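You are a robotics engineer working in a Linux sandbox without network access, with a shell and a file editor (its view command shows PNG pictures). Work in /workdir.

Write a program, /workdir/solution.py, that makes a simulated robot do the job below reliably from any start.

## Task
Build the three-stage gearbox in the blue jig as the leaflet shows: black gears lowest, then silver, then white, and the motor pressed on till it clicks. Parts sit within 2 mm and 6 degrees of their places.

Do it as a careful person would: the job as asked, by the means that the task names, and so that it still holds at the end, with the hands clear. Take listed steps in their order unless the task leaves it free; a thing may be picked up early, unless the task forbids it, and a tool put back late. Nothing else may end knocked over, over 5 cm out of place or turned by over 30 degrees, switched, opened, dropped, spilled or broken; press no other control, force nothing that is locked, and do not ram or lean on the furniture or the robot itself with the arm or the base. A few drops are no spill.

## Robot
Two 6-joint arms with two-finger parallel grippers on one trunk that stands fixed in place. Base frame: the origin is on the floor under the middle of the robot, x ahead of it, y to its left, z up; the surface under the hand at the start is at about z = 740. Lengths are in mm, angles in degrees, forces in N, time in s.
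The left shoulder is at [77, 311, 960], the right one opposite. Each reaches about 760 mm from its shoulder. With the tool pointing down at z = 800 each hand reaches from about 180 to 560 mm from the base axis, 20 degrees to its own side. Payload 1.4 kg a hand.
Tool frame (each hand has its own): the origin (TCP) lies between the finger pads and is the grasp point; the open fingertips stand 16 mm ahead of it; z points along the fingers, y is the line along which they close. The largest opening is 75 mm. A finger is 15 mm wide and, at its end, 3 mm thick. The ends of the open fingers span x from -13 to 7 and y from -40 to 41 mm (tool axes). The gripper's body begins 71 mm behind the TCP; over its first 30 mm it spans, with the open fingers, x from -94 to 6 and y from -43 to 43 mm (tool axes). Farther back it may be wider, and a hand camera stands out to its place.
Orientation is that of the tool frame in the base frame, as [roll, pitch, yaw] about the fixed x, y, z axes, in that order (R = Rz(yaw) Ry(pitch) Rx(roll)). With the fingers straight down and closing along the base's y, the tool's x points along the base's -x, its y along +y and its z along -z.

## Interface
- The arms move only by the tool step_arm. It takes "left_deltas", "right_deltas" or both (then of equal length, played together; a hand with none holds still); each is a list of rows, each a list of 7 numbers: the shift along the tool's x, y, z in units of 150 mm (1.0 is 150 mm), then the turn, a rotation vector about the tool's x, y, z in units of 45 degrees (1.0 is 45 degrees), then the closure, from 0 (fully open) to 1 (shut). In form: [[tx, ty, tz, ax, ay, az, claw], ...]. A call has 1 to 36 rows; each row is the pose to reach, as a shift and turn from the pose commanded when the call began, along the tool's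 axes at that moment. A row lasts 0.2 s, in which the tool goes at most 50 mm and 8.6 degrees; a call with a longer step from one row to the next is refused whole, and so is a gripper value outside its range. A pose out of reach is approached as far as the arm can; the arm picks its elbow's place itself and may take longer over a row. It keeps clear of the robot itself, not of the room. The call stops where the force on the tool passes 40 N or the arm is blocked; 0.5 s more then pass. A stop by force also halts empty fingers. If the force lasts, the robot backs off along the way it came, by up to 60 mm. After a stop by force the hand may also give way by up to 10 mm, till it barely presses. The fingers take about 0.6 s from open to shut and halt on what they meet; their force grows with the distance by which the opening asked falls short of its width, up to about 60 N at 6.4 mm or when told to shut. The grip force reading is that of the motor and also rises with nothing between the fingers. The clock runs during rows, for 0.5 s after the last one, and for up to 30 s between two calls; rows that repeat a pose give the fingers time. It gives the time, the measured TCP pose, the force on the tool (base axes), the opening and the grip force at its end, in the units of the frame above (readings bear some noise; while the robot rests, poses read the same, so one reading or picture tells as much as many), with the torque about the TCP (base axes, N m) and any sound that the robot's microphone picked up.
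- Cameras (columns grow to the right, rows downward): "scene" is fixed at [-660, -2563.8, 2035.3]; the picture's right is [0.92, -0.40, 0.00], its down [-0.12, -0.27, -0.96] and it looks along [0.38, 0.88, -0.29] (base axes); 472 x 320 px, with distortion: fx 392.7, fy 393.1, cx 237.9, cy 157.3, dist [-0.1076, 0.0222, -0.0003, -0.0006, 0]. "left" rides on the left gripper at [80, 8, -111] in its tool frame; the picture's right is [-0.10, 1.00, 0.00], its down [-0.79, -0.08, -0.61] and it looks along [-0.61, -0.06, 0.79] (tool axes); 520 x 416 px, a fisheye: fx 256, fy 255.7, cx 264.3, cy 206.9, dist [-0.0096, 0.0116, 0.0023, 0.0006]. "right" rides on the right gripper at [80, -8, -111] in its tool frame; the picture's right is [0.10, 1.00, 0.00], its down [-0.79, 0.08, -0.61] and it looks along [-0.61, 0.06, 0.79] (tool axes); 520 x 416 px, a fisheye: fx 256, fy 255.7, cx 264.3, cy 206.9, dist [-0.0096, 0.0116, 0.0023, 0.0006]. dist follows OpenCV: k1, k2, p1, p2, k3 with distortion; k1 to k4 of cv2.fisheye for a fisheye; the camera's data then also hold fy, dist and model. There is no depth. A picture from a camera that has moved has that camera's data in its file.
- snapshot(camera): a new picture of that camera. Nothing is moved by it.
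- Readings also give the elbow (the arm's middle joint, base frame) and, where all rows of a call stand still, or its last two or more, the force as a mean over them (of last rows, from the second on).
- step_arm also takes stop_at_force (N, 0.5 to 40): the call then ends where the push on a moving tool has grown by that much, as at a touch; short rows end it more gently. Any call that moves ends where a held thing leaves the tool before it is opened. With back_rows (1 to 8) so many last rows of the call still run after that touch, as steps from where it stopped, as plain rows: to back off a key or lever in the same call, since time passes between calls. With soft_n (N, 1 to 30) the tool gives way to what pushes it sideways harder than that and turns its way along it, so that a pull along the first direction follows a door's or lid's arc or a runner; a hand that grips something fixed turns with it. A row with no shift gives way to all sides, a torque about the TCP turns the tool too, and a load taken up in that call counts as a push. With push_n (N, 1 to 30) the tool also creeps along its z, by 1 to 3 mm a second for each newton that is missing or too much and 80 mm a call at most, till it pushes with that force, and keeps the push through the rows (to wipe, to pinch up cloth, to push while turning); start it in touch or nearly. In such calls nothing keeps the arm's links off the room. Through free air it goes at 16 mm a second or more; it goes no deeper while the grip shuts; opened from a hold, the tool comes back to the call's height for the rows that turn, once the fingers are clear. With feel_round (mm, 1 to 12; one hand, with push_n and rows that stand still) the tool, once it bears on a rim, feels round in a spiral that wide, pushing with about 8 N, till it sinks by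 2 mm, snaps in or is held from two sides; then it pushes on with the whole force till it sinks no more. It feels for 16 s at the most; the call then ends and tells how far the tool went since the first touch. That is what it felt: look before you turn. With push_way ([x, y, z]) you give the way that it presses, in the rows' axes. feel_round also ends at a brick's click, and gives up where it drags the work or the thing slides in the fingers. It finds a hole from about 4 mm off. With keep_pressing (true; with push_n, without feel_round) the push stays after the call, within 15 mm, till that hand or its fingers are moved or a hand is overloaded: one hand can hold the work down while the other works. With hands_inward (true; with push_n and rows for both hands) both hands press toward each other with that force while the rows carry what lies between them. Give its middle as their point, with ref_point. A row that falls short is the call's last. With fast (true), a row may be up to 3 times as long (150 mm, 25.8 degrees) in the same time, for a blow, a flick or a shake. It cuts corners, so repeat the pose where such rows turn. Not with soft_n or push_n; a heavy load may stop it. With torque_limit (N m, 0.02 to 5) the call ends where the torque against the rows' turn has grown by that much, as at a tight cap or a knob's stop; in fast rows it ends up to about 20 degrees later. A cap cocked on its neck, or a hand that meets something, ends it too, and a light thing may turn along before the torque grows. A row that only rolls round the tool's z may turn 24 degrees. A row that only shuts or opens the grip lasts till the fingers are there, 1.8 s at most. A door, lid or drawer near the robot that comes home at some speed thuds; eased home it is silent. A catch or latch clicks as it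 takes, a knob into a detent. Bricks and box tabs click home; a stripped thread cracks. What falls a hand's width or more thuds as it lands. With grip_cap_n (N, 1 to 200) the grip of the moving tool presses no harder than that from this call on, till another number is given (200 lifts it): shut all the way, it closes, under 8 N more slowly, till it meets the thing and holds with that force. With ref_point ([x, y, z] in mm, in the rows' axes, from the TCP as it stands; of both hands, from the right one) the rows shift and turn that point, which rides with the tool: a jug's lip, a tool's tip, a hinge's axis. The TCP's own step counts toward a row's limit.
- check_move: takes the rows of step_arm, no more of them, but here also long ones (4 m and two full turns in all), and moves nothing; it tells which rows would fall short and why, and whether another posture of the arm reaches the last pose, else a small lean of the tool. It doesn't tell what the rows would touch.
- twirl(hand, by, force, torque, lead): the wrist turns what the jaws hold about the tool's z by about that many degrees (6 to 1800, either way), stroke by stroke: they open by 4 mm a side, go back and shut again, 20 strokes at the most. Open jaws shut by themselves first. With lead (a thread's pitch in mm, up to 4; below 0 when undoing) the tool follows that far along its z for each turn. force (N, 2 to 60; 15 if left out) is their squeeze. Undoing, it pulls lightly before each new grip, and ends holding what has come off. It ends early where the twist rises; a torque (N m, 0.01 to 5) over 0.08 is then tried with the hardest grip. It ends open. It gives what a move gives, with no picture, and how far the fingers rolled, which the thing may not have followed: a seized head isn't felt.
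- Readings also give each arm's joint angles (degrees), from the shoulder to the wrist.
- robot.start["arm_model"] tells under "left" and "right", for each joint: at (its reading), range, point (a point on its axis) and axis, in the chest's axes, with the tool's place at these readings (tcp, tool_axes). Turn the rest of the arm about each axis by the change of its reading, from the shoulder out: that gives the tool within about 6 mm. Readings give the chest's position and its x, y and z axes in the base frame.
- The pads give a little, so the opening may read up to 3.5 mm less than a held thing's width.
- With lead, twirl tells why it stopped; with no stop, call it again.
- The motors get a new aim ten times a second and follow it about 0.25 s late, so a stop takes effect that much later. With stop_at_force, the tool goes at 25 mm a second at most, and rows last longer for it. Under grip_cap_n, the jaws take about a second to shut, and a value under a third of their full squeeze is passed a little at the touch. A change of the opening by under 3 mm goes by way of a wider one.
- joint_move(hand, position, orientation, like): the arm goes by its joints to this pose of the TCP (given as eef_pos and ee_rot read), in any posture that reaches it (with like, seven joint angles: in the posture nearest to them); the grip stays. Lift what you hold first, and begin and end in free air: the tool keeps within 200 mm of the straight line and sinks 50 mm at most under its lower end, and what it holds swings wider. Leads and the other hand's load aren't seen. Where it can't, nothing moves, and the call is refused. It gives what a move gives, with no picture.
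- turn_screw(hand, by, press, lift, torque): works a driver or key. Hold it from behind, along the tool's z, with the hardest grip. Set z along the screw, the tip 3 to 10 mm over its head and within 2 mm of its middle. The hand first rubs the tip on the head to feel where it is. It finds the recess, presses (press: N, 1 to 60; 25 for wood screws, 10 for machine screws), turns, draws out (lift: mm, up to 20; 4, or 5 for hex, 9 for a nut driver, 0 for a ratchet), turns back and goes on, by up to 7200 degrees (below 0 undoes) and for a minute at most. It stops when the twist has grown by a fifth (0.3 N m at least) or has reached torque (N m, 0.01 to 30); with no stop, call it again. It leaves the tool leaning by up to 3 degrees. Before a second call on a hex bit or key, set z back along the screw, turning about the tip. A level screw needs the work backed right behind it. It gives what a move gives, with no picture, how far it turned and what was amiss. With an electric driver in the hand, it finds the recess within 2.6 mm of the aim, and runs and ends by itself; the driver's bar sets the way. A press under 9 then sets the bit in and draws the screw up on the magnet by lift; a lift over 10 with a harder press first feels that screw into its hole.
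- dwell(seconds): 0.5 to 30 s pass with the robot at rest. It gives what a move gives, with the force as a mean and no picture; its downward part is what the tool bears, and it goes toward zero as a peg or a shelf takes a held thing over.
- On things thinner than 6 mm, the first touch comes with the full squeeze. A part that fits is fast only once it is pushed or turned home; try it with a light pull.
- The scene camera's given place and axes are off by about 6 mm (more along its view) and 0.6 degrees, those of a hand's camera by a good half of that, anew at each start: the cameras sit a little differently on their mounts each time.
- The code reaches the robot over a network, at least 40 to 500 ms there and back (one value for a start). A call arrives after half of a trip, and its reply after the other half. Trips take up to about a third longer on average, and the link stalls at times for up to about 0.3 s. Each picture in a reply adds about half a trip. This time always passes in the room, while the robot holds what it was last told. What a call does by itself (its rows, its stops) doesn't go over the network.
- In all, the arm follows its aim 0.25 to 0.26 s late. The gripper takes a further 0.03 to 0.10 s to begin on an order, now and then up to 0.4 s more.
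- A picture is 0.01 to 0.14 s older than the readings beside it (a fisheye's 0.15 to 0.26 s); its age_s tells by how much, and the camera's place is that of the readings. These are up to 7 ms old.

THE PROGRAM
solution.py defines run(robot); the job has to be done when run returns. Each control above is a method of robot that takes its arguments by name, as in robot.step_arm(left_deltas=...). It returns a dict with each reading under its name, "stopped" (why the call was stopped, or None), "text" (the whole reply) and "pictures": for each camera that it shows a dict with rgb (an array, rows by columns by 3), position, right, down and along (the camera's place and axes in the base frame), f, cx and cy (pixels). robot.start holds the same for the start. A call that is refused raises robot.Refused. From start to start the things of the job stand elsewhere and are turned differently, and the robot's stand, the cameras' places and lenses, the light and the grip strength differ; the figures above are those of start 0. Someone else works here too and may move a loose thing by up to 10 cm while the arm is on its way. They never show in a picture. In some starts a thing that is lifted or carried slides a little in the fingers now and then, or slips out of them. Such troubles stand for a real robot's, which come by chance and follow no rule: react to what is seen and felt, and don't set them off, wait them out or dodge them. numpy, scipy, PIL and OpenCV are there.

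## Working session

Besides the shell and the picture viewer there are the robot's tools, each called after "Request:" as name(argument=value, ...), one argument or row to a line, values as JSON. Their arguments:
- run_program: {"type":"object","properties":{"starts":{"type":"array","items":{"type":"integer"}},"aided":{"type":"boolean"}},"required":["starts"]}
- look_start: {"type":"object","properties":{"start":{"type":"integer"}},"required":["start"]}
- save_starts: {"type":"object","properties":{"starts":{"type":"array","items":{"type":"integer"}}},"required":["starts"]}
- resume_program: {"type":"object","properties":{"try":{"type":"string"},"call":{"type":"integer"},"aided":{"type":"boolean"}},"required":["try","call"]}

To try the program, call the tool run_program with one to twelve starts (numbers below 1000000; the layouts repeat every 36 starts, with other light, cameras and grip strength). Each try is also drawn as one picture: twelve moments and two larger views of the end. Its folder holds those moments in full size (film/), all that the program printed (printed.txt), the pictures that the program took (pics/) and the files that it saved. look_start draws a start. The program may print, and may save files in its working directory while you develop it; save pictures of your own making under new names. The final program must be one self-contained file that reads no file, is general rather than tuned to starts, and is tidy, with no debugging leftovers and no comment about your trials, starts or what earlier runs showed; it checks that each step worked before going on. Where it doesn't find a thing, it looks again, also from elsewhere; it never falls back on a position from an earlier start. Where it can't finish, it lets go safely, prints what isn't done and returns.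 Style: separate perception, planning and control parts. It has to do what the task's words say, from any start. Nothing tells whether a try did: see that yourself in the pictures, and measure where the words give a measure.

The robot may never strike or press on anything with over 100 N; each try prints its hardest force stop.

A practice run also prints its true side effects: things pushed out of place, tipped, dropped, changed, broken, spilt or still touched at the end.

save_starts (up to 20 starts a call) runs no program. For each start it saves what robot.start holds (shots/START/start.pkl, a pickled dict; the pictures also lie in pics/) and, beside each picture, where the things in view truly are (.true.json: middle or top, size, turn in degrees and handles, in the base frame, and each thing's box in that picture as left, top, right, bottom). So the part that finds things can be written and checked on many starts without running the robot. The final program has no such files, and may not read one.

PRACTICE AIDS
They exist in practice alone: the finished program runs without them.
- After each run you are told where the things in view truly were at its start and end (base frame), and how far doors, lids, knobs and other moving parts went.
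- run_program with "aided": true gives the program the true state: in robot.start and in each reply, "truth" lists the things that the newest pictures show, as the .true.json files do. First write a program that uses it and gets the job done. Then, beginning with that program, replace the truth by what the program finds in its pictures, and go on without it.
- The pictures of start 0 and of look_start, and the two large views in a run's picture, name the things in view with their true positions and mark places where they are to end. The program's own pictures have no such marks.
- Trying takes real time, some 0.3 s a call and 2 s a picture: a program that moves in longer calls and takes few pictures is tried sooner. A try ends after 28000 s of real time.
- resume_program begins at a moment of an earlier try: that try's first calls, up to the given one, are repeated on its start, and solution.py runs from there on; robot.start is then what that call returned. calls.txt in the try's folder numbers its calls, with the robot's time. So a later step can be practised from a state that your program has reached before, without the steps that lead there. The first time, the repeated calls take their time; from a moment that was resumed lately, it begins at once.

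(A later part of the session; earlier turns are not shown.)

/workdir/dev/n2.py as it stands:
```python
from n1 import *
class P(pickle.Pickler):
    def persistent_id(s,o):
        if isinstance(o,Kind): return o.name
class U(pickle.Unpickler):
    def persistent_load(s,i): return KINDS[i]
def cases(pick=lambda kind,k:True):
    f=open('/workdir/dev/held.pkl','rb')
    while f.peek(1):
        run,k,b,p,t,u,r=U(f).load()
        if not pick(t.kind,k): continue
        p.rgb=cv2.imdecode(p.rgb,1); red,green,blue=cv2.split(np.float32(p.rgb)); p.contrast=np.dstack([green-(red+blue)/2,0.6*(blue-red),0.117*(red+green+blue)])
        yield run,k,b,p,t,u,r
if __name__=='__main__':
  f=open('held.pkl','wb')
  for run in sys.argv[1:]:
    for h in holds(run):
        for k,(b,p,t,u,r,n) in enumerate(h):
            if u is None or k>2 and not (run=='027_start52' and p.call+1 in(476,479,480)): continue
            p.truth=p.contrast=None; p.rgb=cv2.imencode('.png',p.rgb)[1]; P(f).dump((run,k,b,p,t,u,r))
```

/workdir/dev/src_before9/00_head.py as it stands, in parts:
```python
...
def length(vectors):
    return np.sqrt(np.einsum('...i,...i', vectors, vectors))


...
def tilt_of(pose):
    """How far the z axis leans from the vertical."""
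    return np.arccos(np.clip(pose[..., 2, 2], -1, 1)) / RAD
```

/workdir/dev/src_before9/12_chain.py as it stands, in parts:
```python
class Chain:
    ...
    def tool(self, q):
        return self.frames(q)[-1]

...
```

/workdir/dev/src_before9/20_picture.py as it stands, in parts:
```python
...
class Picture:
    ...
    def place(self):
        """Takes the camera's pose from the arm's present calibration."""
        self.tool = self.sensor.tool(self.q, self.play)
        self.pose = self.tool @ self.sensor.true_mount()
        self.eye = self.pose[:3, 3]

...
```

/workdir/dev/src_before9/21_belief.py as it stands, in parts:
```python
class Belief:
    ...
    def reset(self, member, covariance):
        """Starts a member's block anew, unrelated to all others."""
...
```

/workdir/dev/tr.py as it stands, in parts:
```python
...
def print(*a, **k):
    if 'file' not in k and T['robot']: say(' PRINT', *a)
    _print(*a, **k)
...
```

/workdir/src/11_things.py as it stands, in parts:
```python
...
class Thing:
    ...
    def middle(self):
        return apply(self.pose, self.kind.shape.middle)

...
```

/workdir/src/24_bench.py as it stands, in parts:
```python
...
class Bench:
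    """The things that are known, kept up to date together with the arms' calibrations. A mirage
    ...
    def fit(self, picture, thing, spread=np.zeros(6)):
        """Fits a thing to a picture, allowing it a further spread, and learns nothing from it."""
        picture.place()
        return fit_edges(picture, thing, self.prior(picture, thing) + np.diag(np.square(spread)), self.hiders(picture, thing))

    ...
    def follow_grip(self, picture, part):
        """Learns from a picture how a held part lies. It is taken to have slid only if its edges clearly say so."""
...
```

```bash
cd /workdir/dev; cat > n6.py <<'E'
from n2 import *
# follow_grip on first held pictures, from the take's prior
rows=[]; nslid=0
o=Bench.allow_slide
def al(b,p,d):
    global slid
    if d>1: slid=True
    o(b,p,d)
Bench.allow_slide=al
for run,k,b,p,t,u,r in cases(lambda kind,k:k<2):
    ax=t.place[:3,2]; lv=np.cross((0,1,0),p.tool[2,:3]); C=np.diag([.5,.15,.5,.5,1,.5])**2; C[:3,:3]+=np.outer(lv,lv); C[3:,3:]+=16*np.outer(ax,ax)
    b.belief.reset(t,C); t0=tilt_of(t.pose); m0=t.middle(); slid=False; s0=b.fit(p,t).support; b.follow_grip(p,t)
    r1=r-(t.middle()-m0); rows.append((t.kind.name,u['name'][:2],abs(t0-u['tilt']),abs(tilt_of(t.pose)-u['tilt']),length(r[:2]),length(r1[:2]),slid,s0))
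    if slid or rows[-1][2]>4 or rows[-1][3]>4 or rows[-1][5]>2.6: print(run[:11],p.call+1,u['name'][:14],'true %.0f prior %.0f post %.0f'%(u['tilt'],t0,tilt_of(t.pose)),r.round(1),r1.round(1),'%.2f'%s0,'SLID' if slid else '')
for k in sorted({r[:2] for r in rows}):
    v=np.array([r[2:] for r in rows if r[:2]==k],float); print(k,len(v),np.sqrt(np.nanmean(v[:,:4]**2,0)),v[:,4].sum(),np.percentile(v[:,5],[5,50]))
E
python3 n6.py
```

```text
026_start0 158 gear cover true 6 prior 0 post 5 [nan nan nan] [nan nan nan] 0.64 
026_start0 162 gear cover true 5 prior 1 post 5 [nan nan nan] [nan nan nan] 0.79 SLID
026_start0 199 gear cover true 6 prior 0 post 0 [nan nan nan] [nan nan nan] 0.58 
026_start0 205 gear cover true 6 prior 0 post 3 [nan nan nan] [nan nan nan] 0.43 
026_start0 242 gear cover true 6 prior 0 post 2 [nan nan nan] [nan nan nan] 0.60 SLID
026_start0 245 gear cover true 6 prior 1 post 4 [nan nan nan] [nan nan nan] 0.60 SLID
026_start0 271 gear cover true 6 prior 0 post 1 [nan nan nan] [nan nan nan] 0.48 
026_start0 275 gear cover true 5 prior 1 post 5 [nan nan nan] [nan nan nan] 0.79 SLID
026_start0 310 gear cover true 0 prior 1 post 1 [nan nan nan] [nan nan nan] 0.77 SLID
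026_start0 348 gear cover true 6 prior 0 post 1 [nan nan nan] [nan nan nan] 0.60 
026_start0 352 gear cover true 5 prior 1 post 0 [nan nan nan] [nan nan nan] 0.42 
026_start0 404 gear cover true 7 prior 0 post 2 [nan nan nan] [nan nan nan] 0.60 
026_start0 407 gear cover true 6 prior 1 post 1 [nan nan nan] [nan nan nan] 0.44 
026_start0 444 gear cover true 6 prior 0 post 1 [nan nan nan] [nan nan nan] 0.60 
026_start0 448 gear cover true 6 prior 1 post 2 [nan nan nan] [nan nan nan] 0.48 
026_start10 85 gear cover true 0 prior 0 post 1 [nan nan nan] [nan nan nan] 0.80 SLID
026_start10 89 gear cover true 0 prior 1 post 1 [nan nan nan] [nan nan nan] 0.76 SLID
026_start10 120 gear cover true 5 prior 0 post 6 [nan nan nan] [nan nan nan] 0.86 SLID
026_start10 162 gear cover true 5 prior 0 post 0 [nan nan nan] [nan nan nan] 0.62 
026_start10 203 gear cover true 6 prior 0 post 6 [nan nan nan] [nan nan nan] 0.77 SLID
026_start10 207 gear cover true 4 prior 1 post 3 [nan nan nan] [nan nan nan] 0.59 SLID
026_start10 244 gear cover true 5 prior 0 post 2 [nan nan nan] [nan nan nan] 0.68 
026_start10 248 gear cover true 5 prior 0 post 1 [nan nan nan] [nan nan nan] 0.54 
026_start10 278 gear cover true 5 prior 0 post 6 [nan nan nan] [nan nan nan] 0.79 SLID
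026_start10 317 gear cover true 5 prior 0 post 6 [nan nan nan] [nan nan nan] 0.80 SLID
026_start10 405 ball bearing true 1 prior 0 post 3 [0.7 2.9 0.3] [ 1.5  2.6 -1.4] 0.80 SLID
026_start10 408 ball bearing true 1 prior 1 post 2 [0.2 2.6 0.7] [ 0.9  2.2 -1. ] 0.80 SLID
026_start10 432 output spindle true 0 prior 1 post 0 [-0.5 -2.  -0.1] [ 0.4 -1.5  0.1] 0.63 SLID
026_start10 464 black planet g true 2 prior 1 post 1 [ 2.6 -0.9 -0.4] [ 2.6 -0.9 -0.4] 0.37 
026_start10 613 black ring gea true 1 prior 1 post 1 [ 2.4 -0.5 -1.5] [ 0.5  0.2 -0.8] 0.76 SLID
026_start10 645 planet carrier true 4 prior 0 post 3 [0.5 0.1 3.3] [0.3 0.4 0.9] 0.71 SLID
026_start10 648 planet carrier true 3 prior 3 post 2 [0.  0.2 3.4] [-0.1  0.6  0.7] 0.75 SLID
026_start10 993 geared motor true 1 prior 1 post 1 [ 0.4 -1.2 -2. ] [ 1.  -3.7 -1.9] 0.54 
026_start10 996 geared motor true 1 prior 2 post 1 [ 0.4 -1.5 -1.9] [ 1.1 -4.4 -2. ] 0.53 SLID
026_start11 89 gear cover true 1 prior 1 post 1 [nan nan nan] [nan nan nan] 0.85 SLID
026_start11 94 gear cover true 1 prior 0 post 1 [nan nan nan] [nan nan nan] 0.86 SLID
026_start11 172 output spindle true 2 prior 1 post 1 [ 0.9 -1.1  0.5] [-0.6 -1.9  1.8] 0.72 SLID
026_start11 175 output spindle true 2 prior 1 post 1 [ 0.9 -0.5  0.9] [-0.4 -1.1  2. ] 0.66 SLID
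026_start13 91 gear cover true 1 prior 0 post 1 [nan nan nan] [nan nan nan] 0.79 SLID
026_start13 94 gear cover true 0 prior 1 post 0 [nan nan nan] [nan nan nan] 0.79 SLID
026_start13 140 gear cover true 2 prior 0 post 2 [nan nan nan] [nan nan nan] 0.80 SLID
026_start13 175 gear cover true 3 prior 0 post 4 [nan nan nan] [nan nan nan] 0.82 SLID
026_start13 178 gear cover true 3 prior 1 post 3 [nan nan nan] [nan nan nan] 0.80 SLID
026_start13 208 gear cover true 2 prior 0 post 2 [nan nan nan] [nan nan nan] 0.75 SLID
026_start13 211 gear cover true 1 prior 1 post 1 [nan nan nan] [nan nan nan] 0.72 SLID
026_start13 245 gear cover true 3 prior 1 post 4 [nan nan nan] [nan nan nan] 0.75 SLID
026_start13 308 gear cover true 2 prior 0 post 2 [nan nan nan] [nan nan nan] 0.76 SLID
026_start13 311 gear cover true 1 prior 1 post 1 [nan nan nan] [nan nan nan] 0.78 SLID
026_start13 409 gear cover true 4 prior 0 post 4 [nan nan nan] [nan nan nan] 0.77 SLID
026_start13 412 gear cover true 3 prior 1 post 3 [nan nan nan] [nan nan nan] 0.79 SLID
026_start14 190 gear cover true 6 prior 0 post 5 [nan nan nan] [nan nan nan] 0.85 
026_start14 193 gear cover true 6 prior 0 post 8 [nan nan nan] [nan nan nan] 0.47 SLID
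026_start14 225 gear cover true 5 prior 0 post 4 [nan nan nan] [nan nan nan] 0.81 
026_start14 229 gear cover true 5 prior 0 post 1 [nan nan nan] [nan nan nan] 0.51 
026_start14 340 gear cover true 5 prior 0 post 5 [nan nan nan] [nan nan nan] 0.81 
026_start14 346 gear cover true 5 prior 1 post 2 [nan nan nan] [nan nan nan] 0.54 SLID
026_start14 383 gear cover true 5 prior 0 post 6 [nan nan nan] [nan nan nan] 0.83 SLID
026_start14 386 gear cover true 5 prior 0 post 2 [nan nan nan] [nan nan nan] 0.51 SLID
026_start14 420 gear cover true 5 prior 0 post 5 [nan nan nan] [nan nan nan] 0.87 
026_start14 423 gear cover true 5 prior 0 post 3 [nan nan nan] [nan nan nan] 0.57 SLID
026_start16 93 gear cover true 1 prior 1 post 1 [nan nan nan] [nan nan nan] 0.85 SLID
026_start16 97 gear cover true 0 prior 1 post 0 [nan nan nan] [nan nan nan] 0.88 SLID
026_start16 128 ball bearing true 1 prior 0 post 1 [-1.1  1.5 -0.5] [ 0.8  2.2 -1.7] 0.81 SLID
026_start16 134 ball bearing true 1 prior 1 post 1 [-0.8  1.9  0.2] [ 1.1  2.6 -0.9] 0.86 SLID
026_start16 350 black planet g true 2 prior 2 post 2 [-1.2  2.8 -1.1] [-0.   3.5 -0.6] 0.50 
026_start16 353 black planet g true 1 prior 2 post 11 [-0.9  3.2 -1.7] [ 1.1  4.1 -0.1] 0.40 SLID
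026_start16 517 black planet g true 2 prior 2 post 2 [ 0.8  3.3 -0.7] [ 1.3  3.5 -0.4] 0.73 
026_start16 520 black planet g true 1 prior 1 post 1 [ 0.3  3.3 -0.6] [ 1.   3.7 -0.1] 0.58 
026_start16 704 black planet g true 2 prior 2 post 2 [-0.4  2.6 -0.5] [ 0.5  3.1 -0.1] 0.58 
026_start16 708 black planet g true 2 prior 1 post 1 [ 0.1  2.2 -0.5] [ 1.   2.6 -0.1] 0.53 
026_start17 92 gear cover true 59 prior 62 post 61 [nan nan nan] [nan nan nan] 0.53 SLID
026_start17 113 gear cover true 1 prior 1 post 1 [nan nan nan] [nan nan nan] 0.91 SLID
026_start17 119 gear cover true 1 prior 1 post 1 [nan nan nan] [nan nan nan] 0.89 SLID
026_start17 228 gear cover true 6 prior 0 post 3 [nan nan nan] [nan nan nan] 0.60 
026_start17 232 gear cover true 5 prior 1 post 6 [nan nan nan] [nan nan nan] 0.80 SLID
026_start17 263 gear cover true 6 prior 0 post 1 [nan nan nan] [nan nan nan] 0.60 
026_start17 269 gear cover true 5 prior 1 post 1 [nan nan nan] [nan nan nan] 0.53 
026_start17 300 gear cover true 6 prior 0 post 1 [nan nan nan] [nan nan nan] 0.59 
026_start17 303 gear cover true 5 prior 0 post 3 [nan nan nan] [nan nan nan] 0.45 
026_start17 520 black planet g true 2 prior 2 post 7 [0.5 3.1 0.3] [-0.7  3.3  2.4] 0.32 SLID
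026_start17 526 black planet g true 4 prior 4 post 4 [0.6 3.  0.3] [-0.7  3.2  2.1] 0.47 SLID
026_start17 591 black planet g true 1 prior 2 post 3 [-1.6  1.5  0.9] [-0.1  2.1  0.1] 0.38 SLID
026_start17 595 black planet g true 1 prior 1 post 1 [-2.2  1.4  0.9] [-2.2  1.4  0.7] 0.49 
026_start17 635 black planet g true 1 prior 1 post 1 [-0.8  2.7  0.1] [-0.8  2.7  0.1] 0.42 
026_start18 138 ball bearing true 1 prior 0 post 1 [ 2.1  3.  -0.7] [ 3.3  2.1 -2.3] 0.41 SLID
026_start18 142 ball bearing true 1 prior 1 post 1 [ 1.8  2.8 -1.5] [ 2.7  1.9 -2.9] 0.86 SLID
026_start18 181 output spindle true 2 prior 0 post 0 [-3.1  0.1  1.9] [-2.8 -0.2  1.7] 0.79 
026_start18 201 output spindle true 0 prior 0 post 0 [ 1.3  3.6 -0.8] [ 0.8  2.5 -1.2] 0.83 SLID
026_start18 205 output spindle true 1 prior 1 post 1 [ 2.1  3.4 -0.3] [ 1.5  2.4 -0.7] 0.70 SLID
026_start18 278 black planet g true 1 prior 1 post 4 [ 1.1 -1.4 -0.9] [-0.3 -1.6  0.5] 0.37 SLID
026_start18 281 black planet g true 1 prior 0 post 3 [ 1.4 -1.1 -0.2] [ 0.2 -1.3  0.7] 0.33 SLID
026_start18 310 black planet g true 2 prior 2 post 2 [-0.1  3.  -0.8] [-0.1  3.  -0.8] 0.25 
026_start18 346 black planet g true 6 prior 1 post 2 [ 1.6  0.3 -0.6] [ 1.7  0.4 -0.5] 0.60 
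026_start18 378 black ring gea true 2 prior 1 post 1 [ 1.5 -1.3 -2.3] [ 0.1 -0.6 -1.9] 0.65 SLID
026_start18 382 black ring gea true 2 prior 1 post 1 [ 1.7 -0.3 -1.8] [ 0.3  0.4 -1.4] 0.70 SLID
026_start18 407 planet carrier true 0 prior 0 post 1 [-0.5 -4.3  1.6] [-1.4 -3.2  2.5] 0.54 SLID
026_start18 412 planet carrier true 2 prior 1 post 1 [-0.9 -3.8  1.3] [-1.9 -2.8  2.3] 0.52 SLID
026_start18 571 planet carrier true 3 prior 0 post 1 [-0.5 -1.3  1.8] [-0.7 -0.2  2.2] 0.76 SLID
026_start2 87 gear cover true 1 prior 0 post 1 [nan nan nan] [nan nan nan] 0.49 SLID
026_start2 90 gear cover true 1 prior 1 post 1 [nan nan nan] [nan nan nan] 0.44 SLID
026_start2 198 ball bearing true 0 prior 0 post 1 [0.3 2.3 0.8] [ 1.9  2.3 -2.2] 0.90 SLID
026_start2 201 ball bearing true 1 prior 1 post 1 [-0.   1.3  0.8] [ 1.3  1.2 -1.8] 0.85 SLID
026_start2 261 black planet g true 1 prior 1 post 3 [-1.2  1.1 -0.2] [ 0.4  1.3 -0.8] 0.57 SLID
026_start2 265 black planet g true 1 prior 1 post 1 [-0.7  1.9 -0.4] [ 0.9  2.  -1. ] 0.43 SLID
026_start2 393 planet carrier true 0 prior 0 post 0 [ 2.2 -1.6 -0.2] [ 0.5 -0.9  1.3] 0.70 SLID
026_start2 397 planet carrier true 1 prior 0 post 1 [ 2.3 -1.2 -0.6] [ 0.4 -0.6  1.1] 0.69 SLID
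026_start2 682 white planet g true 5 prior 1 post 1 [ 0.4  1.6 -0.2] [ 0.6  1.6 -0.3] 0.67 
026_start2 686 white planet g true 6 prior 2 post 2 [ 1.3  0.7 -0.7] [ 2.   0.8 -0.9] 0.76 
026_start2 766 geared motor true 3 prior 3 post 3 [-1.  -1.5  1.1] [-0.2 -0.9  1. ] 0.79 SLID
026_start2 772 geared motor true 2 prior 1 post 2 [-1.7 -0.9 -0.3] [-0.9 -0.3 -0.3] 0.74 SLID
026_start2 804 geared motor true 1 prior 2 post 2 [ 2.   1.  -2.8] [ 3.   1.3 -2.7] 0.59 
026_start2 985 geared motor true 1 prior 1 post 2 [-0.5 -0.4  0.3] [ 2.2 -0.1 -1.6] 0.61 SLID
026_start2 991 geared motor true 1 prior 1 post 2 [-0.8  0.8  1. ] [ 1.9  1.  -0.9] 0.58 SLID
026_start2 1212 geared motor true 1 prior 1 post 2 [-0.6  0.4 -0.4] [ 1.6  0.7 -1.8] 0.57 SLID
026_start22 88 gear cover true 0 prior 0 post 0 [nan nan nan] [nan nan nan] 0.82 SLID
026_start22 92 gear cover true 2 prior 2 post 2 [nan nan nan] [nan nan nan] 0.78 SLID
026_start22 132 gear cover true 7 prior 0 post 1 [nan nan nan] [nan nan nan] 0.57 
026_start22 135 gear cover true 7 prior 1 post 7 [nan nan nan] [nan nan nan] 0.54 SLID
026_start22 166 gear cover true 7 prior 0 post 1 [nan nan nan] [nan nan nan] 0.54 
026_start22 170 gear cover true 7 prior 1 post 1 [nan nan nan] [nan nan nan] 0.53 
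026_start22 200 gear cover true 7 prior 0 post 1 [nan nan nan] [nan nan nan] 0.59 
026_start22 203 gear cover true 7 prior 0 post 2 [nan nan nan] [nan nan nan] 0.61 
026_start22 237 gear cover true 7 prior 0 post 2 [nan nan nan] [nan nan nan] 0.53 SLID
026_start22 240 gear cover true 7 prior 0 post 1 [nan nan nan] [nan nan nan] 0.63 
026_start22 304 gear cover true 7 prior 0 post 1 [nan nan nan] [nan nan nan] 0.55 
026_start22 307 gear cover true 7 prior 1 post 0 [nan nan nan] [nan nan nan] 0.46 
026_start22 340 gear cover true 7 prior 0 post 2 [nan nan nan] [nan nan nan] 0.59 
026_start22 343 gear cover true 8 prior 1 post 7 [nan nan nan] [nan nan nan] 0.84 SLID
026_start22 375 gear cover true 7 prior 0 post 6 [nan nan nan] [nan nan nan] 0.64 
026_start22 378 gear cover true 7 prior 1 post 7 [nan nan nan] [nan nan nan] 0.63 SLID
026_start22 414 gear cover true 7 prior 0 post 0 [nan nan nan] [nan nan nan] 0.57 
026_start22 420 gear cover true 8 prior 1 post 1 [nan nan nan] [nan nan nan] 0.46 
026_start5 91 gear cover true 2 prior 1 post 1 [nan nan nan] [nan nan nan] 0.86 SLID
026_start5 95 gear cover true 1 prior 0 post 0 [nan nan nan] [nan nan nan] 0.83 SLID
026_start5 134 gear cover true 1 prior 0 post 3 [nan nan nan] [nan nan nan] 0.76 SLID
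026_start5 213 ball bearing true 0 prior 0 post 1 [1.9 3.6 1.4] [ 3.   2.8 -1. ] 0.49 SLID
026_start5 217 ball bearing true 2 prior 2 post 1 [1.9 2.7 0.4] [ 3.2  1.9 -2.2] 0.59 SLID
026_start5 244 output spindle true 1 prior 1 post 1 [ 2.6 -0.3 -0.2] [ 0.3 -0.8  0.4] 0.84 SLID
026_start5 248 output spindle true 1 prior 1 post 1 [ 1.8 -0.5 -0.3] [-0.6 -1.2  0.3] 0.83 SLID
026_start5 336 black planet g true 2 prior 1 post 1 [-0.9  2.9 -0.3] [-0.9  2.9 -0.3] 0.37 
026_start5 376 black ring gea true 1 prior 1 post 1 [ 1.7  0.3 -5.2] [ 1.   0.6 -1.2] 0.73 SLID
026_start5 381 black ring gea true 2 prior 2 post 2 [ 0.6  0.3 -6. ] [-0.1  0.6 -2. ] 0.72 SLID
026_start5 646 silver planet  true 1 prior 0 post 1 [-1.6  3.1  0.9] [-2.   2.6 -0.7] 0.76 
026_start5 697 silver ring ge true 2 prior 1 post 2 [-0.7  1.2 -1.2] [-0.4  0.6 -1.5] 0.89 SLID
026_start9 94 gear cover true 0 prior 0 post 3 [nan nan nan] [nan nan nan] 0.74 SLID
026_start9 98 gear cover true 0 prior 0 post 2 [nan nan nan] [nan nan nan] 0.60 SLID
026_start9 132 gear cover true 5 prior 0 post 1 [nan nan nan] [nan nan nan] 0.46 SLID
026_start9 135 gear cover true 5 prior 1 post 9 [nan nan nan] [nan nan nan] 0.54 SLID
026_start9 170 gear cover true 6 prior 0 post 6 [nan nan nan] [nan nan nan] 0.75 
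026_start9 175 gear cover true 5 prior 1 post 1 [nan nan nan] [nan nan nan] 0.59 
026_start9 207 gear cover true 6 prior 0 post 6 [nan nan nan] [nan nan nan] 0.75 
026_start9 210 gear cover true 5 prior 1 post 5 [nan nan nan] [nan nan nan] 0.51 SLID
026_start9 283 gear cover true 3 prior 0 post 3 [nan nan nan] [nan nan nan] 0.71 SLID
026_start9 321 gear cover true 3 prior 0 post 4 [nan nan nan] [nan nan nan] 0.78 SLID
026_start9 324 gear cover true 3 prior 1 post 3 [nan nan nan] [nan nan nan] 0.77 SLID
026_start9 366 gear cover true 1 prior 1 post 2 [nan nan nan] [nan nan nan] 0.71 SLID
026_start9 399 gear cover true 5 prior 1 post 5 [nan nan nan] [nan nan nan] 0.50 SLID
026_start9 402 gear cover true 5 prior 1 post 1 [nan nan nan] [nan nan nan] 0.53 
026_start9 437 gear cover true 1 prior 0 post 2 [nan nan nan] [nan nan nan] 0.81 SLID
026_start9 440 gear cover true 0 prior 1 post 2 [nan nan nan] [nan nan nan] 0.72 SLID
027_start37 311 planet carrier true 1 prior 0 post 0 [-1.7 -2.1  2.6] [-2.4 -2.2  2.7] 0.67 
027_start37 315 planet carrier true 2 prior 1 post 1 [-2.3 -1.9  1.5] [-3.1 -2.   1.7] 0.74 
027_start38 86 gear cover true 0 prior 0 post 2 [nan nan nan] [nan nan nan] 0.68 SLID
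027_start38 89 gear cover true 0 prior 0 post 0 [nan nan nan] [nan nan nan] 0.91 SLID
027_start38 129 ball bearing true 1 prior 1 post 0 [ 0.3  2.2 -0.4] [ 1.2  1.9 -2.1] 0.79 SLID
027_start38 133 ball bearing true 1 prior 0 post 0 [ 0.4  1.1 -0.3] [ 0.9  0.7 -1.6] 0.82 SLID
027_start38 328 planet carrier true 1 prior 0 post 0 [ 2.2 -0.8 -0.8] [ 0.6 -0.5 -0. ] 0.69 SLID
027_start38 331 planet carrier true 1 prior 0 post 1 [ 2.7 -0.6 -1.1] [ 0.8 -0.4 -0.1] 0.67 SLID
027_start38 630 geared motor true 0 prior 1 post 1 [-2.2 -0.9 -0.4] [-1.2 -0.2 -0.2] 0.76 SLID
027_start38 634 geared motor true 0 prior 0 post 0 [-2.2 -0.7 -0.5] [-1.1  0.  -0.2] 0.72 SLID
027_start41 96 gear cover true 1 prior 1 post 1 [nan nan nan] [nan nan nan] 0.84 SLID
027_start41 102 gear cover true 0 prior 1 post 0 [nan nan nan] [nan nan nan] 0.76 SLID
027_start41 155 ball bearing true 1 prior 1 post 0 [-0.4  2.4 -1.6] [ 1.3  2.  -2.4] 0.86 SLID
027_start41 160 ball bearing true 1 prior 0 post 1 [ 0.   1.4 -0.8] [ 1.6  1.  -1.5] 0.86 SLID
027_start41 190 output spindle true 0 prior 0 post 0 [-1.3 -3.2  2.8] [-0.8 -1.4  1.4] 0.83 SLID
027_start41 194 output spindle true 0 prior 0 post 1 [-1.1 -2.8  2. ] [-0.9 -1.3  0.7] 0.81 SLID
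027_start47 89 gear cover true 0 prior 0 post 0 [nan nan nan] [nan nan nan] 0.87 SLID
027_start47 94 gear cover true 1 prior 1 post 1 [nan nan nan] [nan nan nan] 0.86 SLID
027_start47 131 ball bearing true 1 prior 0 post 1 [ 0.4  1.6 -1.4] [ 1.9  1.8 -2.5] 0.81 SLID
027_start47 172 output spindle true 1 prior 0 post 0 [ 0.6 -2.2  0.7] [-0.1 -1.7  1. ] 0.67 SLID
027_start47 177 output spindle true 1 prior 0 post 0 [ 0.6 -2.1  0.7] [-0.  -1.5  0.9] 0.63 SLID
027_start47 478 silver planet  true 0 prior 1 post 1 [ 5.7  0.4 -1.8] [ 5.5  0.3 -1.7] 1.00 
027_start47 611 white planet g true 10 prior 0 post 0 [-0.2  1.3  3.5] [-2.8  0.8  2.7] 0.66 
027_start47 614 white planet g true 9 prior 0 post 0 [0.3 1.3 4.1] [-2.   0.9  3.4] 0.57 
027_start52 88 gear cover true 0 prior 0 post 3 [nan nan nan] [nan nan nan] 0.78 SLID
027_start52 92 gear cover true 2 prior 2 post 2 [nan nan nan] [nan nan nan] 0.86 SLID
027_start52 145 ball bearing true 1 prior 0 post 1 [-0.4  1.9 -1.4] [ 1.5  2.2 -2.5] 0.83 SLID
027_start52 149 ball bearing true 1 prior 1 post 1 [ 0.   2.  -0.7] [ 1.9  2.3 -1.7] 0.83 SLID
027_start52 314 black ring gea true 1 prior 1 post 1 [-1.1 -1.  -1.5] [ 0.1 -0.9 -1. ] 0.75 SLID
027_start52 342 planet carrier true 0 prior 0 post 1 [2.2 0.4 0.1] [0.1 0.5 1.9] 0.71 SLID
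027_start52 347 planet carrier true 0 prior 0 post 1 [2.2 0.7 0.3] [0.3 0.8 1.9] 0.73 SLID
027_start52 509 white planet g true 5 prior 0 post 0 [-0.2  0.6  2.3] [-1.2 -0.3  1.4] 0.81 
027_start52 579 planet carrier true 1 prior 0 post 1 [-0.7 -1.3  0.5] [-0.  -0.7 -0.2] 0.75 SLID
027_start52 582 planet carrier true 1 prior 0 post 1 [-0.1 -1.7  1.6] [ 0.7 -1.1  0.8] 0.71 SLID
027_start53 137 gear cover true 2 prior 1 post 1 [nan nan nan] [nan nan nan] 0.92 SLID
027_start53 158 gear cover true 2 prior 1 post 1 [nan nan nan] [nan nan nan] 0.69 SLID
027_start53 161 gear cover true 2 prior 1 post 2 [nan nan nan] [nan nan nan] 0.84 SLID
027_start53 203 ball bearing true 0 prior 0 post 3 [-0.2  1.7 -0.2] [ 0.3  1.  -0.9] 0.85 SLID
027_start53 208 ball bearing true 1 prior 1 post 1 [ 0.7  1.5 -0.2] [ 1.3  1.  -1.1] 0.90 SLID
027_start53 233 output spindle true 1 prior 0 post 1 [-1.6  0.6 -0.2] [-1.4  1.7  0.5] 0.78 SLID
027_start53 239 output spindle true 1 prior 1 post 1 [-1.9  1.3 -1. ] [-0.4  1.1 -0.8] 0.78 SLID
027_start53 365 black planet g true 1 prior 0 post 0 [-2.4  2.1  1.4] [-2.4  2.   1.2] 0.96 
027_start53 447 planet carrier true 1 prior 0 post 1 [-2.8  0.3  2.6] [-0.9 -0.8  0.3] 0.57 SLID
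027_start53 452 planet carrier true 2 prior 1 post 2 [-2.2  0.4  2.3] [-2.1  1.6  2.2] 0.69 SLID
027_start53 570 silver ring ge true 0 prior 0 post 1 [ 0.5  2.  -0.1] [ 0.3  0.8 -0.1] 0.79 SLID
027_start53 573 silver ring ge true 0 prior 1 post 1 [-0.   2.1 -0.1] [-0.2  0.8 -0.1] 0.81 SLID
027_start53 597 planet carrier true 0 prior 0 post 1 [-0.2 -1.9 -0.2] [-0.2 -0.2  0.6] 0.56 SLID
027_start53 602 planet carrier true 1 prior 1 post 1 [-0.8 -1.4  0.2] [-0.3 -0.8 -0. ] 0.74 SLID
027_start54 144 ball bearing true 2 prior 0 post 0 [ 2.2  3.3 -1.8] [ 3.3  2.6 -3.7] 0.86 SLID
027_start54 147 ball bearing true 1 prior 0 post 0 [ 2.1  2.7 -2.6] [ 3.1  2.1 -4.3] 0.85 SLID
027_start54 177 output spindle true 2 prior 0 post 1 [-1.4  0.3  1.3] [-0.4 -0.5  0.5] 0.67 SLID
027_start54 196 output spindle true 0 prior 0 post 1 [ 1.1  1.7 -1.6] [ 0.8  0.7 -2. ] 0.76 SLID
027_start54 200 output spindle true 1 prior 1 post 0 [ 1.4  1.3 -1.3] [ 0.6  0.1 -1.3] 0.77 SLID
027_start54 272 black planet g true 1 prior 0 post 0 [ 1.1  2.  -1.3] [ 1.7  2.2 -1.2] 0.45 
027_start54 275 black planet g true 11 prior 11 post 11 [ 1.6  2.2 -0.9] [ 2.1  2.4 -0.8] 0.47 
027_start54 323 black planet g true 0 prior 0 post 10 [ 0.9 -0.1 -1.3] [-0.4 -1.1 -5.5] 0.41 SLID
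027_start54 353 black ring gea true 1 prior 0 post 1 [ 3.1 -1.6 -1.2] [ 1.6 -0.9 -0.7] 0.73 SLID
027_start54 357 black ring gea true 1 prior 1 post 1 [ 2.3 -1.6 -2.7] [ 0.8 -0.9 -2.3] 0.70 SLID
027_start54 388 planet carrier true 1 prior 0 post 1 [ 0.3 -3.4  1.7] [ 0.2 -1.6  0.8] 0.63 SLID
027_start54 392 planet carrier true 1 prior 1 post 1 [ 0.1 -3.6  1.7] [ 0.2 -1.6  0.7] 0.58 SLID
027_start54 544 planet carrier true 1 prior 0 post 0 [ 3.3  1.  -0.8] [ 3.8  0.7 -0.9] 0.78 
027_start54 547 planet carrier true 1 prior 0 post 0 [ 2.2  0.3 -0.6] [ 2.7 -0.1 -0.7] 0.77 
027_start58 89 gear cover true 1 prior 0 post 0 [nan nan nan] [nan nan nan] 0.89 SLID
027_start58 93 gear cover true 2 prior 1 post 1 [nan nan nan] [nan nan nan] 0.82 SLID
027_start58 141 ball bearing true 0 prior 0 post 1 [-1.5  3.  -0.1] [ 2.2  4.  -3.2] 0.40 SLID
027_start58 144 ball bearing true 1 prior 1 post 0 [-1.7  2.8 -0.8] [ 2.1  3.7 -3.9] 0.43 SLID
027_start58 167 output spindle true 1 prior 0 post 1 [-1.6 -0.9 -0.3] [-0.3 -1.5 -0.8] 0.65 SLID
('bearing', 'ba') 30 [0.59 0.94 2.63 2.78] 23.0 [0.42 0.83]
('black ring', 'bl') 20 [0.7  0.44 1.61 0.89] 8.0 [0.62 0.7 ]
('carrier', 'pl') 40 [0.94 0.75 2.19 1.76] 19.0 [0.56 0.71]
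('cover', 'ge') 170 [3.57 2.44  nan  nan] 73.0 [0.47 0.77]
('motor', 'ge') 18 [0.56 0.68 1.43 2.13] 8.0 [0.54 0.61]
('planet', 'bl') 106 [0.69 1.63 1.79 1.88] 9.0 [0.32 0.51]
('planet', 'si') 60 [0.42 0.42 1.59 1.53] 0.0 [0.45 0.73]
('planet', 'wh') 56 [2.14 2.15 1.18 1.26] 0.0 [0.5  0.74]
('silver ring', 'si') 22 [0.52 0.38 1.12 0.69] 3.0 [0.68 0.78]
('spindle', 'ou') 34 [0.72 0.7  2.17 1.65] 17.0 [0.61 0.72]
('white ring', 'wh') 17 [0.6  0.56 1.19 1.05] 0.0 [0.72 0.8 ]/workdir/dev/n6.py:16: RuntimeWarning: Mean of empty slice
  v=np.array([r[2:] for r in rows if r[:2]==k],float); print(k,len(v),np.sqrt(np.nanmean(v[:,:4]**2,0)),v[:,4].sum(),np.percentile(v[:,5],[5,50]))
```

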